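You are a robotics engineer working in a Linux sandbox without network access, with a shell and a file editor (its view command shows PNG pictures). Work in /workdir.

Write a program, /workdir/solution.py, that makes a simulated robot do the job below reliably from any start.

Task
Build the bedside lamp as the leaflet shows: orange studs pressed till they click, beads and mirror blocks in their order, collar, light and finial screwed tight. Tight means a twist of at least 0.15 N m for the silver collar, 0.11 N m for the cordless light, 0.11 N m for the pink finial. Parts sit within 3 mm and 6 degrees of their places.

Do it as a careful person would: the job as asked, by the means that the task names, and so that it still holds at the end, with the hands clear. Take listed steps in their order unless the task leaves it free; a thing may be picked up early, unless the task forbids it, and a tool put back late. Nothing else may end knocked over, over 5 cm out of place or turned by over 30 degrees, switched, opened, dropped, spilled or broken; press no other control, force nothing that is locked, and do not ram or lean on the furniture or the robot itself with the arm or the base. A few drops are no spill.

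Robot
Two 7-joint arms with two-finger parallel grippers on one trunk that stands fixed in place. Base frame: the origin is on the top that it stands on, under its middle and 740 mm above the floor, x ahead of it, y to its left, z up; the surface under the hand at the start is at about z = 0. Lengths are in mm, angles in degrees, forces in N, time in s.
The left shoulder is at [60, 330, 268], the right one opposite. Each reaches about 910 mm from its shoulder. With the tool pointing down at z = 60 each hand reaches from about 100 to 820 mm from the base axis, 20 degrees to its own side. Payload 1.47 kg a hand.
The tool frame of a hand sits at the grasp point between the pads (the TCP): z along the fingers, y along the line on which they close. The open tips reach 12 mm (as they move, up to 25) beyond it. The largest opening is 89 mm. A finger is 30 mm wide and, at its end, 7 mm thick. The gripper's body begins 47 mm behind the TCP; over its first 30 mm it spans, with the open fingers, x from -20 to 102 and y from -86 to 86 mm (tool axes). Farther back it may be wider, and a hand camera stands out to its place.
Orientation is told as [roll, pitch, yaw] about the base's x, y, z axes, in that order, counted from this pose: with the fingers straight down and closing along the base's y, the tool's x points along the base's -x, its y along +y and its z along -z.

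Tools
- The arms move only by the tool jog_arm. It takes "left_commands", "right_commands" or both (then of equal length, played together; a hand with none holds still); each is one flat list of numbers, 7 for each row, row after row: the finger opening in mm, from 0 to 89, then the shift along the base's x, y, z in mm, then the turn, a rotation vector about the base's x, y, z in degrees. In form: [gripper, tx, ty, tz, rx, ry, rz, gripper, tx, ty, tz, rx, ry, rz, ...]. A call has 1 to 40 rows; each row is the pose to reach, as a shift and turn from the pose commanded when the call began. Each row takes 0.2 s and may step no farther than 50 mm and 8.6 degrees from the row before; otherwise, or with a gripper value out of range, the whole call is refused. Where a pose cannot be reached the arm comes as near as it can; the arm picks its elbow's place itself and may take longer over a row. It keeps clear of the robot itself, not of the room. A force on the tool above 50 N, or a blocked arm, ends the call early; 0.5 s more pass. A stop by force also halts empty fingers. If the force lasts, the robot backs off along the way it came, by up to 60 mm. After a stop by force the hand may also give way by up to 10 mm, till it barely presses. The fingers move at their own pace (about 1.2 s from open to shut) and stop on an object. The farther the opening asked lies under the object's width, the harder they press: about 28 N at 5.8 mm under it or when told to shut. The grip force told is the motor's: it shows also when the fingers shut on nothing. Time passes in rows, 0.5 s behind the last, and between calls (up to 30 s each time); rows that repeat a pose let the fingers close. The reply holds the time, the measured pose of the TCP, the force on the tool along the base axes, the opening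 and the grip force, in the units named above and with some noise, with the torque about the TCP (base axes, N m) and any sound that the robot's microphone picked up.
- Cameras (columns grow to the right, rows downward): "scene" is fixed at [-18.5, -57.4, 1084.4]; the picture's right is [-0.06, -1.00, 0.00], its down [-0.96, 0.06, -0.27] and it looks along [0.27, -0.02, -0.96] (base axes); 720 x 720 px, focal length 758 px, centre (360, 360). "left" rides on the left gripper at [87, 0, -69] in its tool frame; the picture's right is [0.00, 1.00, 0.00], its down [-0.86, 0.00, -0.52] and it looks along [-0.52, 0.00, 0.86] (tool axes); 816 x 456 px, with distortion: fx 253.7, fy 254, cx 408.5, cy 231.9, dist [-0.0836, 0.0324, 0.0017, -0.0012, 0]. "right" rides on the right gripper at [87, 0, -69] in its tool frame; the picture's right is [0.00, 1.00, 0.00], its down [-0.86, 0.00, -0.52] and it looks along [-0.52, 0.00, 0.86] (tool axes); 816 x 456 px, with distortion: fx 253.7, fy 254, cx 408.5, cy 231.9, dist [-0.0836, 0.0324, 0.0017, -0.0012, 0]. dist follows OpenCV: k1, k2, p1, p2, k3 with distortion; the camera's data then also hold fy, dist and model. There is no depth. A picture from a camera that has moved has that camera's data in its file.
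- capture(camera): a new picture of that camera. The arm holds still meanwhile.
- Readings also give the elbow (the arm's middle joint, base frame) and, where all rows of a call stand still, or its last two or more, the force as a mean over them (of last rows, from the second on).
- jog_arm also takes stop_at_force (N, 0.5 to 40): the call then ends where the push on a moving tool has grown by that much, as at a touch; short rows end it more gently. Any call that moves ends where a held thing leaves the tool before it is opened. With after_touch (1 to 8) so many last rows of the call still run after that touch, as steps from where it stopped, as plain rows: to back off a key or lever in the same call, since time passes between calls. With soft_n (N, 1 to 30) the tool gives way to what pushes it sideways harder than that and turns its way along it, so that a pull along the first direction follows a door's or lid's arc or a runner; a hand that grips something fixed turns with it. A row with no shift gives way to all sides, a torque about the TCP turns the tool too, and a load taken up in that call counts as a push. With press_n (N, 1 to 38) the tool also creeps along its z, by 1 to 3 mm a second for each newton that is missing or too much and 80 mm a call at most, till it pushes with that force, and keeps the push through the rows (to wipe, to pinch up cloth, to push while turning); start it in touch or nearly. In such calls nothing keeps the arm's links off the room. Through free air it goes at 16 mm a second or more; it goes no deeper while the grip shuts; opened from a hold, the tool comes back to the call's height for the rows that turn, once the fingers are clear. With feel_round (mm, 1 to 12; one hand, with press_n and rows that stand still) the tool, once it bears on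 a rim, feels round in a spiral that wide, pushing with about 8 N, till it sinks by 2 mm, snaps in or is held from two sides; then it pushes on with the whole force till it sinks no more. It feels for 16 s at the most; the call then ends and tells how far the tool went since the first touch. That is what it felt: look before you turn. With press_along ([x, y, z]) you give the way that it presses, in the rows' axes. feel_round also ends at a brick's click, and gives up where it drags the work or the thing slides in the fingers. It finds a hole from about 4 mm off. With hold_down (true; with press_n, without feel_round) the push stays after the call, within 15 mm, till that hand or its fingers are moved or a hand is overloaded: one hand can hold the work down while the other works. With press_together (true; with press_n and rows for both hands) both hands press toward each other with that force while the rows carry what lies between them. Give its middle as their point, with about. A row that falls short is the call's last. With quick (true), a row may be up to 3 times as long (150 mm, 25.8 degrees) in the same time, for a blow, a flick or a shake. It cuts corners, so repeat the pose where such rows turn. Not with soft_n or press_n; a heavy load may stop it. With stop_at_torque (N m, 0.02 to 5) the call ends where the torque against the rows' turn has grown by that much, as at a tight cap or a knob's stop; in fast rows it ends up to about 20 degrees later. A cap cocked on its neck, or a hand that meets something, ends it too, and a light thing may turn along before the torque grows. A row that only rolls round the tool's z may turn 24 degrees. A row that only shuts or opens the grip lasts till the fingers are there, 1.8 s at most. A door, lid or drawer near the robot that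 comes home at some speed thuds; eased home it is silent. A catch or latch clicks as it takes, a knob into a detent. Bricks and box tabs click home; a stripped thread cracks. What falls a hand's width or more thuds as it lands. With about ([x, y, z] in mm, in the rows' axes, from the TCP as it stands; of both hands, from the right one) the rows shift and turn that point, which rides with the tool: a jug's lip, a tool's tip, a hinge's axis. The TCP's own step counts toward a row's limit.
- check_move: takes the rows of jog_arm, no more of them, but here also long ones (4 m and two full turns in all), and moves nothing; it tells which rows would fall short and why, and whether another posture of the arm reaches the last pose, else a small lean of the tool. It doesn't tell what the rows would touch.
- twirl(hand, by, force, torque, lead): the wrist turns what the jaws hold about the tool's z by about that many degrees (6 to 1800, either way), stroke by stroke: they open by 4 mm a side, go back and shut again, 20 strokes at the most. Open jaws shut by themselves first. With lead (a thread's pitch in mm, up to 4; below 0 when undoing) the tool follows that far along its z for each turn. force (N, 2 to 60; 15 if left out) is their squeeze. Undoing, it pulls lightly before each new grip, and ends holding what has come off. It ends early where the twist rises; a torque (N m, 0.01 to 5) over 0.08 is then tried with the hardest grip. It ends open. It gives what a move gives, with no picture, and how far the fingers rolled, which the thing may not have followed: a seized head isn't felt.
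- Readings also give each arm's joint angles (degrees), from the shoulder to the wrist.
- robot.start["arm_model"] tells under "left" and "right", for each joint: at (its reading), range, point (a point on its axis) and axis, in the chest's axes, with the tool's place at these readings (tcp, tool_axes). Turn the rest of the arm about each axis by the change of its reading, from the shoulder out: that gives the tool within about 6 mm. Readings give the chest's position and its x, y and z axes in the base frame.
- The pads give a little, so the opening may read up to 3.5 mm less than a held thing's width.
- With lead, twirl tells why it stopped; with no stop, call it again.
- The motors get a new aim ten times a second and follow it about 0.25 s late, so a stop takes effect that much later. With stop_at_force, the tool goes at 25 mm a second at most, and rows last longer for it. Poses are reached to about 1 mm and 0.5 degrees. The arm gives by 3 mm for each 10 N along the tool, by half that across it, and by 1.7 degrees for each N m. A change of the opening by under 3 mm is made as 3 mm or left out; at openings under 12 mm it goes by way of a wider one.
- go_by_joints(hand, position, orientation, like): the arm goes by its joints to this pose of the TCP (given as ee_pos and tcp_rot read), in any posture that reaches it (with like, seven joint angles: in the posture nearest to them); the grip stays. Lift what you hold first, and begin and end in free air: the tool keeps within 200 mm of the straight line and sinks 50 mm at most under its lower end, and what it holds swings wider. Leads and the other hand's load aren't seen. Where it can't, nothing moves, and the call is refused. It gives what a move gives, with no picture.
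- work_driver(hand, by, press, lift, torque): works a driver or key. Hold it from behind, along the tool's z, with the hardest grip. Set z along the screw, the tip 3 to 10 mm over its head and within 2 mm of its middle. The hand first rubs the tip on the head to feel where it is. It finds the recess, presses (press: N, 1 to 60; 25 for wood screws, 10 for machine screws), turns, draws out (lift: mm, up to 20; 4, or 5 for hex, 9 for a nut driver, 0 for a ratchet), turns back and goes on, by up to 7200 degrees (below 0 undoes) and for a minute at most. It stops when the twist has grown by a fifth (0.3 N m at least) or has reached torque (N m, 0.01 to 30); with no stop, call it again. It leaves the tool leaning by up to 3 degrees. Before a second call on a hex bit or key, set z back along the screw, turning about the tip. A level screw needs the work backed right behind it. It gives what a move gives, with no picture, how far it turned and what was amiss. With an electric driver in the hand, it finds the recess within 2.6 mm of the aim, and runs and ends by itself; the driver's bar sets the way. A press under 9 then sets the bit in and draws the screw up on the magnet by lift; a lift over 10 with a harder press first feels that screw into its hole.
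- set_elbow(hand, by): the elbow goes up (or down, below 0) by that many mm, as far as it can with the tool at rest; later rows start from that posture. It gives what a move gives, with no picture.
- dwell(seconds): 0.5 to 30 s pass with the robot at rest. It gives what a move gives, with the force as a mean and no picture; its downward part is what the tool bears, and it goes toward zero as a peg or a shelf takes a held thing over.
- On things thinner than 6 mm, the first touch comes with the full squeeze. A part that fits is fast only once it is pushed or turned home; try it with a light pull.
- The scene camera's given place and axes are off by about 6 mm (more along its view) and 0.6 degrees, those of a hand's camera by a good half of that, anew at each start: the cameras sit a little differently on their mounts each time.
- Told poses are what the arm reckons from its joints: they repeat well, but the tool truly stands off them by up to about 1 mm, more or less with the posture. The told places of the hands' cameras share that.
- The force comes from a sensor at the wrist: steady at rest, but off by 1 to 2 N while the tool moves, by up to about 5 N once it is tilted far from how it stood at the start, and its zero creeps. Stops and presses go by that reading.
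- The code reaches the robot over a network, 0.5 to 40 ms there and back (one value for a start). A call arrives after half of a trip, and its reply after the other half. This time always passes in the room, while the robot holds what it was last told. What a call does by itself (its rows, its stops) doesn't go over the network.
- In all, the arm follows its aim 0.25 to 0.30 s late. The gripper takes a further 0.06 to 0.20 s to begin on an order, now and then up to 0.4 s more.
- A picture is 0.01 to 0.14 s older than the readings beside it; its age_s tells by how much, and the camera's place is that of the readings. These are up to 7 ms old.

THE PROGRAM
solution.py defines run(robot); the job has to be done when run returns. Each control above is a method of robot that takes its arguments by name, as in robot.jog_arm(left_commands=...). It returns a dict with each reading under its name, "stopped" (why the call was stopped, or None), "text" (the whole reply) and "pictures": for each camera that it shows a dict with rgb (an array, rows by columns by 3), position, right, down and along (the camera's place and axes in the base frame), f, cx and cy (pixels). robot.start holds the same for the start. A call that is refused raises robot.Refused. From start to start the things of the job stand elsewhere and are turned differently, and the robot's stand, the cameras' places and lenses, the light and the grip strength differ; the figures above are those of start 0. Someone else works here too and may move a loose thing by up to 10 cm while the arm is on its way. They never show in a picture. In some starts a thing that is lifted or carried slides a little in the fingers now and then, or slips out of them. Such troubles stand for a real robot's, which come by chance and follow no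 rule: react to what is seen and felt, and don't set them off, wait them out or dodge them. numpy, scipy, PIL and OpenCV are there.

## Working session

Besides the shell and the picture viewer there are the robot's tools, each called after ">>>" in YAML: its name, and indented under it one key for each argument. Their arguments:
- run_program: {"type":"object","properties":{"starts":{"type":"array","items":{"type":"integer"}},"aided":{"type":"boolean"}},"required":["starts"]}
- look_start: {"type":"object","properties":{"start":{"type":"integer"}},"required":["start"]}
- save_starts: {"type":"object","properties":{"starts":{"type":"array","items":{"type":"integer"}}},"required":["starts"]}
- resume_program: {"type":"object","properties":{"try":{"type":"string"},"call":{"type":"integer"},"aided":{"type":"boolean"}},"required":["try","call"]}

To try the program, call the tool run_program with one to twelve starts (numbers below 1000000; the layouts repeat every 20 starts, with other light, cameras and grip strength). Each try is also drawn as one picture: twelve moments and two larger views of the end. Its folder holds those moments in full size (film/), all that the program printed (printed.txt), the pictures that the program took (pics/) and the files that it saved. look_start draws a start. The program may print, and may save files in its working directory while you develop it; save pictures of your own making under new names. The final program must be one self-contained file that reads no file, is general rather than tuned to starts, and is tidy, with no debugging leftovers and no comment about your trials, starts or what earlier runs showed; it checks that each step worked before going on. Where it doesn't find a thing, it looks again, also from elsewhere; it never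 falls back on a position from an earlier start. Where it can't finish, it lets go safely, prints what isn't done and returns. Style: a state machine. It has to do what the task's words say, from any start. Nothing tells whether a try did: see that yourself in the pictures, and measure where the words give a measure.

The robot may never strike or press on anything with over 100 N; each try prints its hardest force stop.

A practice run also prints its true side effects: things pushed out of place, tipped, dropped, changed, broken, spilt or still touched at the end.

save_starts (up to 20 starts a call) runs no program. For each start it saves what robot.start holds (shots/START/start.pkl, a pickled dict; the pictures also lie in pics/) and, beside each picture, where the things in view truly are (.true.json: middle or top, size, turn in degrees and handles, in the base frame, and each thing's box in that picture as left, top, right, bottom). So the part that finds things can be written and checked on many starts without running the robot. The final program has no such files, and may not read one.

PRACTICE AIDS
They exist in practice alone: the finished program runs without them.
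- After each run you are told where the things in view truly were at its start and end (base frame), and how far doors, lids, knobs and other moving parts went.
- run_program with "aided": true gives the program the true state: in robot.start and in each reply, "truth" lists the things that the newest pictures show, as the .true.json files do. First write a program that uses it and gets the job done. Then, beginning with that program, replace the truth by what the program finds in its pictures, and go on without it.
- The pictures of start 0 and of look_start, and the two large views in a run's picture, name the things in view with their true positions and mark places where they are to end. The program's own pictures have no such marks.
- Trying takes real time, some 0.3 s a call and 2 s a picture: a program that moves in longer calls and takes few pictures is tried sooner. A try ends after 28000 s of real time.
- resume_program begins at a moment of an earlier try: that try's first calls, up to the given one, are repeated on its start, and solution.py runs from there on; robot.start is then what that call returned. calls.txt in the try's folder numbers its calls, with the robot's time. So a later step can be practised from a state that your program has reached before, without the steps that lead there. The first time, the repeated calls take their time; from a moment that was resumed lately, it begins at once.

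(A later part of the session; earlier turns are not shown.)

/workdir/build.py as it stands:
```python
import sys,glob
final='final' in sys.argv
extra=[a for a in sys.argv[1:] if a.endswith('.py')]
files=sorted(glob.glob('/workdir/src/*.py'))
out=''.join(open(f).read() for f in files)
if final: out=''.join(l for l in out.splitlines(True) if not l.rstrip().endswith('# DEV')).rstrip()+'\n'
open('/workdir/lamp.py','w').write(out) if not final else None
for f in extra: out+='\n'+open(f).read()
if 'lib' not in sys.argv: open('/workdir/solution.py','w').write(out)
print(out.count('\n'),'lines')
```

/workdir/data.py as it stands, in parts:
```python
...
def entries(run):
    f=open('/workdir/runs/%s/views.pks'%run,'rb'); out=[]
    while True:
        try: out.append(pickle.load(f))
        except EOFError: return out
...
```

```bash
cd /workdir; grep -n "did not click" runs/015*/trace.txt; f=$(grep -l "did not click" runs/015*/trace.txt | head -1); n=$(grep -n "did not click" $f | head -1 | cut -d: -f1); sed -n "$((n-12)),$((n+22))p" $f | cut -c1-330; grep -h "press_n': 28" runs/015*/trace.txt | sed -E 's/stopped in row.*(snap|$)/\1/' | cut -c1-150; grep -h "press_n': 28" runs/015*/trace.txt | awk '{print $NF}' | tr '\n' ' '
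cat > /tmp/a.py <<'E'
import sys; sys.path.insert(0,'/workdir')
from data import *
E=entries('015_start7')
for i in (57,66,71,76,81,86,90,91,92,101,102,108,117):
    print(i,E[i]['tag'],[(t['name'].split()[-1][:3],t['yaw'],t['foot_top_z'][0]) for t in E[i]['truth'] if t['name'] in('mirror block','lamp base','lamp shade','silver collar','cordless light','pink finial') and (t['foot_top_z'][0]>30 or t['name']=='lamp base')])
print(E[102]['truth'][0])
E
python3 build.py lib; python3 /tmp/a.py
```

```text
runs/015_start11/trace.txt:86:SETBACK the stud did not click
runs/015_start11/trace.txt:165:SETBACK the stud did not click
STATE carry 0 setbacks 0 t 346
      . r go_by  [279.8  68.8 235.7] [  0   0 158] F [0 0 0] w 17.2 [ 55  -3   6 119   0  64  83]  
    in hand #21 orange stud score 0.41 -> 0.71 seen off [-1.2  1.1  1.7] axis x -0.2 true off [1.  0.6 0.3] tilt 0
    lamp #21 lamp base [315.   31.6  10. ] tilt 0 yaw 87 score 0.46 [1.2 0.4 0. ] err [ 1.  -0.4  0.5] true tilt 0 yaw 88.0 [10.0, 177.0]
      . r jog_a {'stop_at_force': 8} [280.2  68.2  99.4] [  0   0 158] F [0 0 0] w 17.2   
    in hand #22 orange stud score 0.36 -> 0.73 seen off [-1.9  1.   2.8] axis x 1.0 true off [ 0.4  0.2 -0. ] tilt 1
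    lamp #22 lamp base [314.5  31.5  10. ] tilt 0 yaw 87 score 0.53 [-0.5 -0.1  0. ] err [ 0.5 -0.5  0.5] true tilt 0 yaw 88.0 [10.0, 177.0]
      . r jog_a {'stop_at_force': 8} [280.5  68.5  77.8] [  0   0 158] F [0 0 0] w 17.2   
STATE fit 0 setbacks 0 t 393
      . r jog_a {'press_n': 28, 'feel_round': 4} [272.2  71.4  68.4] [  0   0 158] F [-1 -3  7] w 16.9   
    : [-0.09, 0.01, -0.02] | right_grip_width: 16.9 | right_grasp_force: 27.8 | right_joint angles: [59.4, 11.8, 2.7, 131.8, -1.1, 36.1, 85.1] | right_elbow: [113.8, -233.0, 544.0] | right joints allow a turn about the tool's z of: [90.0, -300.0] | the right tool went since the first touch: [-9.3, 2.2, -0.8] | chest position: [-
   left 7.994156907391893
SETBACK the stud did not click
STATE recover 0 setbacks 1 t 484
      . r jog_a  [272.2  71.2 232. ] [  0   0 158] F [0 0 0] w 16.9   
SETBACK the right hand did not get through: None
STATE recover 0 setbacks 2 t 493
      . r jog_a  [271.9  71.1 235.3] [  0   0 158] F [0 0 0] w 16.9   
STATE set_down 0 setbacks 2 t 497
      . r go_by  [ 423.5 -244.   235.6] [   0    0 -120] F [0 0 0] w 16.9 [ 14 -19   0 135   0  64 -46]  
      . r jog_a  [ 422.6 -243.3   49.9] [   0    0 -120] F [0 0 0] w 16.9   
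    in hand #23 orange stud score 0.43 -> 0.61 seen off [ 0.8  1.1 -0.4] axis x 3.7 true off [ 1.   0.3 -0.5] tilt 1
      . r jog_a {'stop_at_force': 4} [ 424.2 -243.4   37.2] [   0    0 -120] F [0 0 1] w 16.9   
      . r jog_a  [ 424.1 -243.4   37.2] [   0    0 -120] F [0 0 0] w 30.7   
   set down [ 424. -244.   18.] tilt 0
      . r jog_a  [ 423.4 -243.8  232.3] [   0    0 -120] F [0 0 0] w 30.7   
STATE choose 0 setbacks 2 t 576
STATE examine 0 setbacks 2 t 576
      . r go_by  [ 423.4 -243.6  232.3] [   0    0 -160] F [0 0 0] w 30.7 [ 13 -18   0 135   0  64  -7]  
      . r jog_a  [ 424.5 -243.7  148.3] [   0    0 -160] F [0 0 0] w 88.9   
      . r jog_a  [ 424.2 -244.   232.3] [   0    0 -160] F [0 0 0] w 88.9   
      . r go_by  [ 424.2 -243.7  232. ] [ 0  0 40] F [0 0 0] w 88.9 [ 13 -19   0 135   0  63 153]  
      . r jog_a  [ 423.7 -243.8  118.9] [ 0  0 40] F [0 0 0] w 88.9   
    examine #25 orange stud [ 423.6 -243.1   10. ] tilt 0 yaw 0 score 0.65 [(0, 62), (90, 37), (90, 36), (180, 31), (90, 18)] err [-0.4 -0.1  0. ] true tilt 0 yaw -98.0 [10.0, 28.0]
STATE pick 0 setbacks 2 t 603
      . r jog_a {'press_n': 28, 'feel_round': 4} [392.1  -1.8  58.4] [  0   0 120] F [1 0 0] w 16.4  snap
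      . l jog_a {'press_n': 28, 'feel_round': 4} [339.8 -52.2  60.7] [  1   0 150] F [ 0 -1  1] w 16.4  snap
      . r jog_a {'press_n': 28, 'feel_round': 4} [ 390.7 -104.6   59.3] [   2    1 -120] F [ 0 -1  0] w 16.8  snap
      . l jog_a {'press_n': 28, 'feel_round': 4} [442.6 -53.4  60.2] [ 0  0 30] F [1 0 0] w 18.1  snap
      . r jog_a {'press_n': 28, 'feel_round': 4} [272.2  71.4  68.4] [  0   0 158] F [-1 -3  7] w 16.9   
      . r jog_a {'press_n': 28, 'feel_round': 4} [278.6  70.5  60.4] [  0   2 107] F [0 0 1] w 16.4  snap
      . l jog_a {'press_n': 28, 'feel_round': 4} [277.6  -1.8  60.3] [   0    0 -162] F [-1  0  3] w 17.7  
      . l jog_a {'press_n': 28, 'feel_round': 4} [277.2  -1.8  57.1] [   0    0 -162] F [ 0 -1  0] w 16.9  snap
      . r jog_a {'press_n': 28, 'feel_round': 4} [348.6  -9.6  60. ] [  2   0 -77] F [ 0 -1 -1] w 16.4  snap
      . l jog_a {'press_n': 28, 'feel_round': 4} [387.8 128.8  58.8] [  0   1 104] F [0 0 0] w 16.3  snap
      . r jog_a {'press_n': 28, 'feel_round': 4} [328.1  88.3  58.6] [   1    0 -166] F [0 1 2] w 16.3  snap
      . l jog_a {'press_n': 28, 'feel_round': 4} [368.4  28.5  60.5] [  1   2 119] F [ 1 -1  0] w 16.3  snap
      . l jog_a {'press_n': 28, 'feel_round': 4} [429.1  69.2  58.4] [-1  1 19] F [ 2 -1 -2] w 16.3  snap
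snap snap snap snap 16.9 snap one snap snap snap snap snap snap 1444 lines
57 check [('bas', -56.0, 10.0), ('blo', -155.0, 45.0)]
66 check [('bas', -56.0, 10.0), ('blo', -155.0, 45.0)]
71 check [('bas', -56.0, 10.0), ('blo', -61.0, 86.0), ('blo', -155.0, 45.0)]
76 check [('bas', -56.0, 10.0), ('blo', -61.0, 86.0), ('blo', -155.0, 45.0)]
81 check [('bas', -56.0, 10.0), ('blo', -61.0, 86.0), ('blo', -146.0, 127.0), ('blo', -155.0, 45.0)]
86 check [('bas', -56.0, 10.0), ('blo', -61.0, 86.0), ('blo', -146.0, 127.0), ('blo', -155.0, 45.0)]
90 carry [('bas', -56.0, 10.0), ('blo', -61.0, 86.0), ('blo', -146.0, 127.0), ('blo', -155.0, 45.0), ('col', -94.0, 207.0)]
91 screw [('bas', -56.0, 10.0), ('blo', -61.0, 86.0), ('blo', -146.0, 127.0), ('blo', -154.0, 45.0), ('col', -104.0, 172.0)]
92 check [('bas', -56.0, 10.0), ('blo', -61.0, 86.0), ('blo', -146.0, 127.0), ('blo', -154.0, 45.0), ('col', -126.0, 168.0)]
101 screw [('bas', -55.0, 10.0), ('blo', -61.0, 86.0), ('blo', -146.0, 127.0), ('blo', -154.0, 45.0), ('col', -126.0, 168.0), ('lig', 24.0, 189.0)]
102 check [('bas', -56.0, 10.0), ('blo', -61.0, 86.0), ('blo', -146.0, 127.0), ('blo', -154.0, 45.0), ('col', -131.0, 168.0), ('lig', 27.0, 185.0)]
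108 check [('bas', -56.0, 10.0), ('blo', -61.0, 86.0), ('blo', -146.0, 127.0), ('blo', -154.0, 45.0), ('sha', -84.0, 169.0), ('col', -131.0, 168.0), ('lig', 27.0, 185.0)]
117 carry [('bas', -56.0, 10.0), ('blo', -61.0, 86.0), ('blo', -146.0, 127.0), ('blo', -154.0, 45.0), ('sha', -84.0, 169.0), ('col', -131.0, 168.0), ('lig', 27.0, 185.0), ('fin', 69.0, 287.0)]
{'name': 'lamp base', 'centre': [378.0, 78.0, 93.0], 'size': [100.0, 100.0, 167.0], 'yaw': -56.0, 'tilt': 0, 'foot_top_z': [10.0, 177.0]}
```

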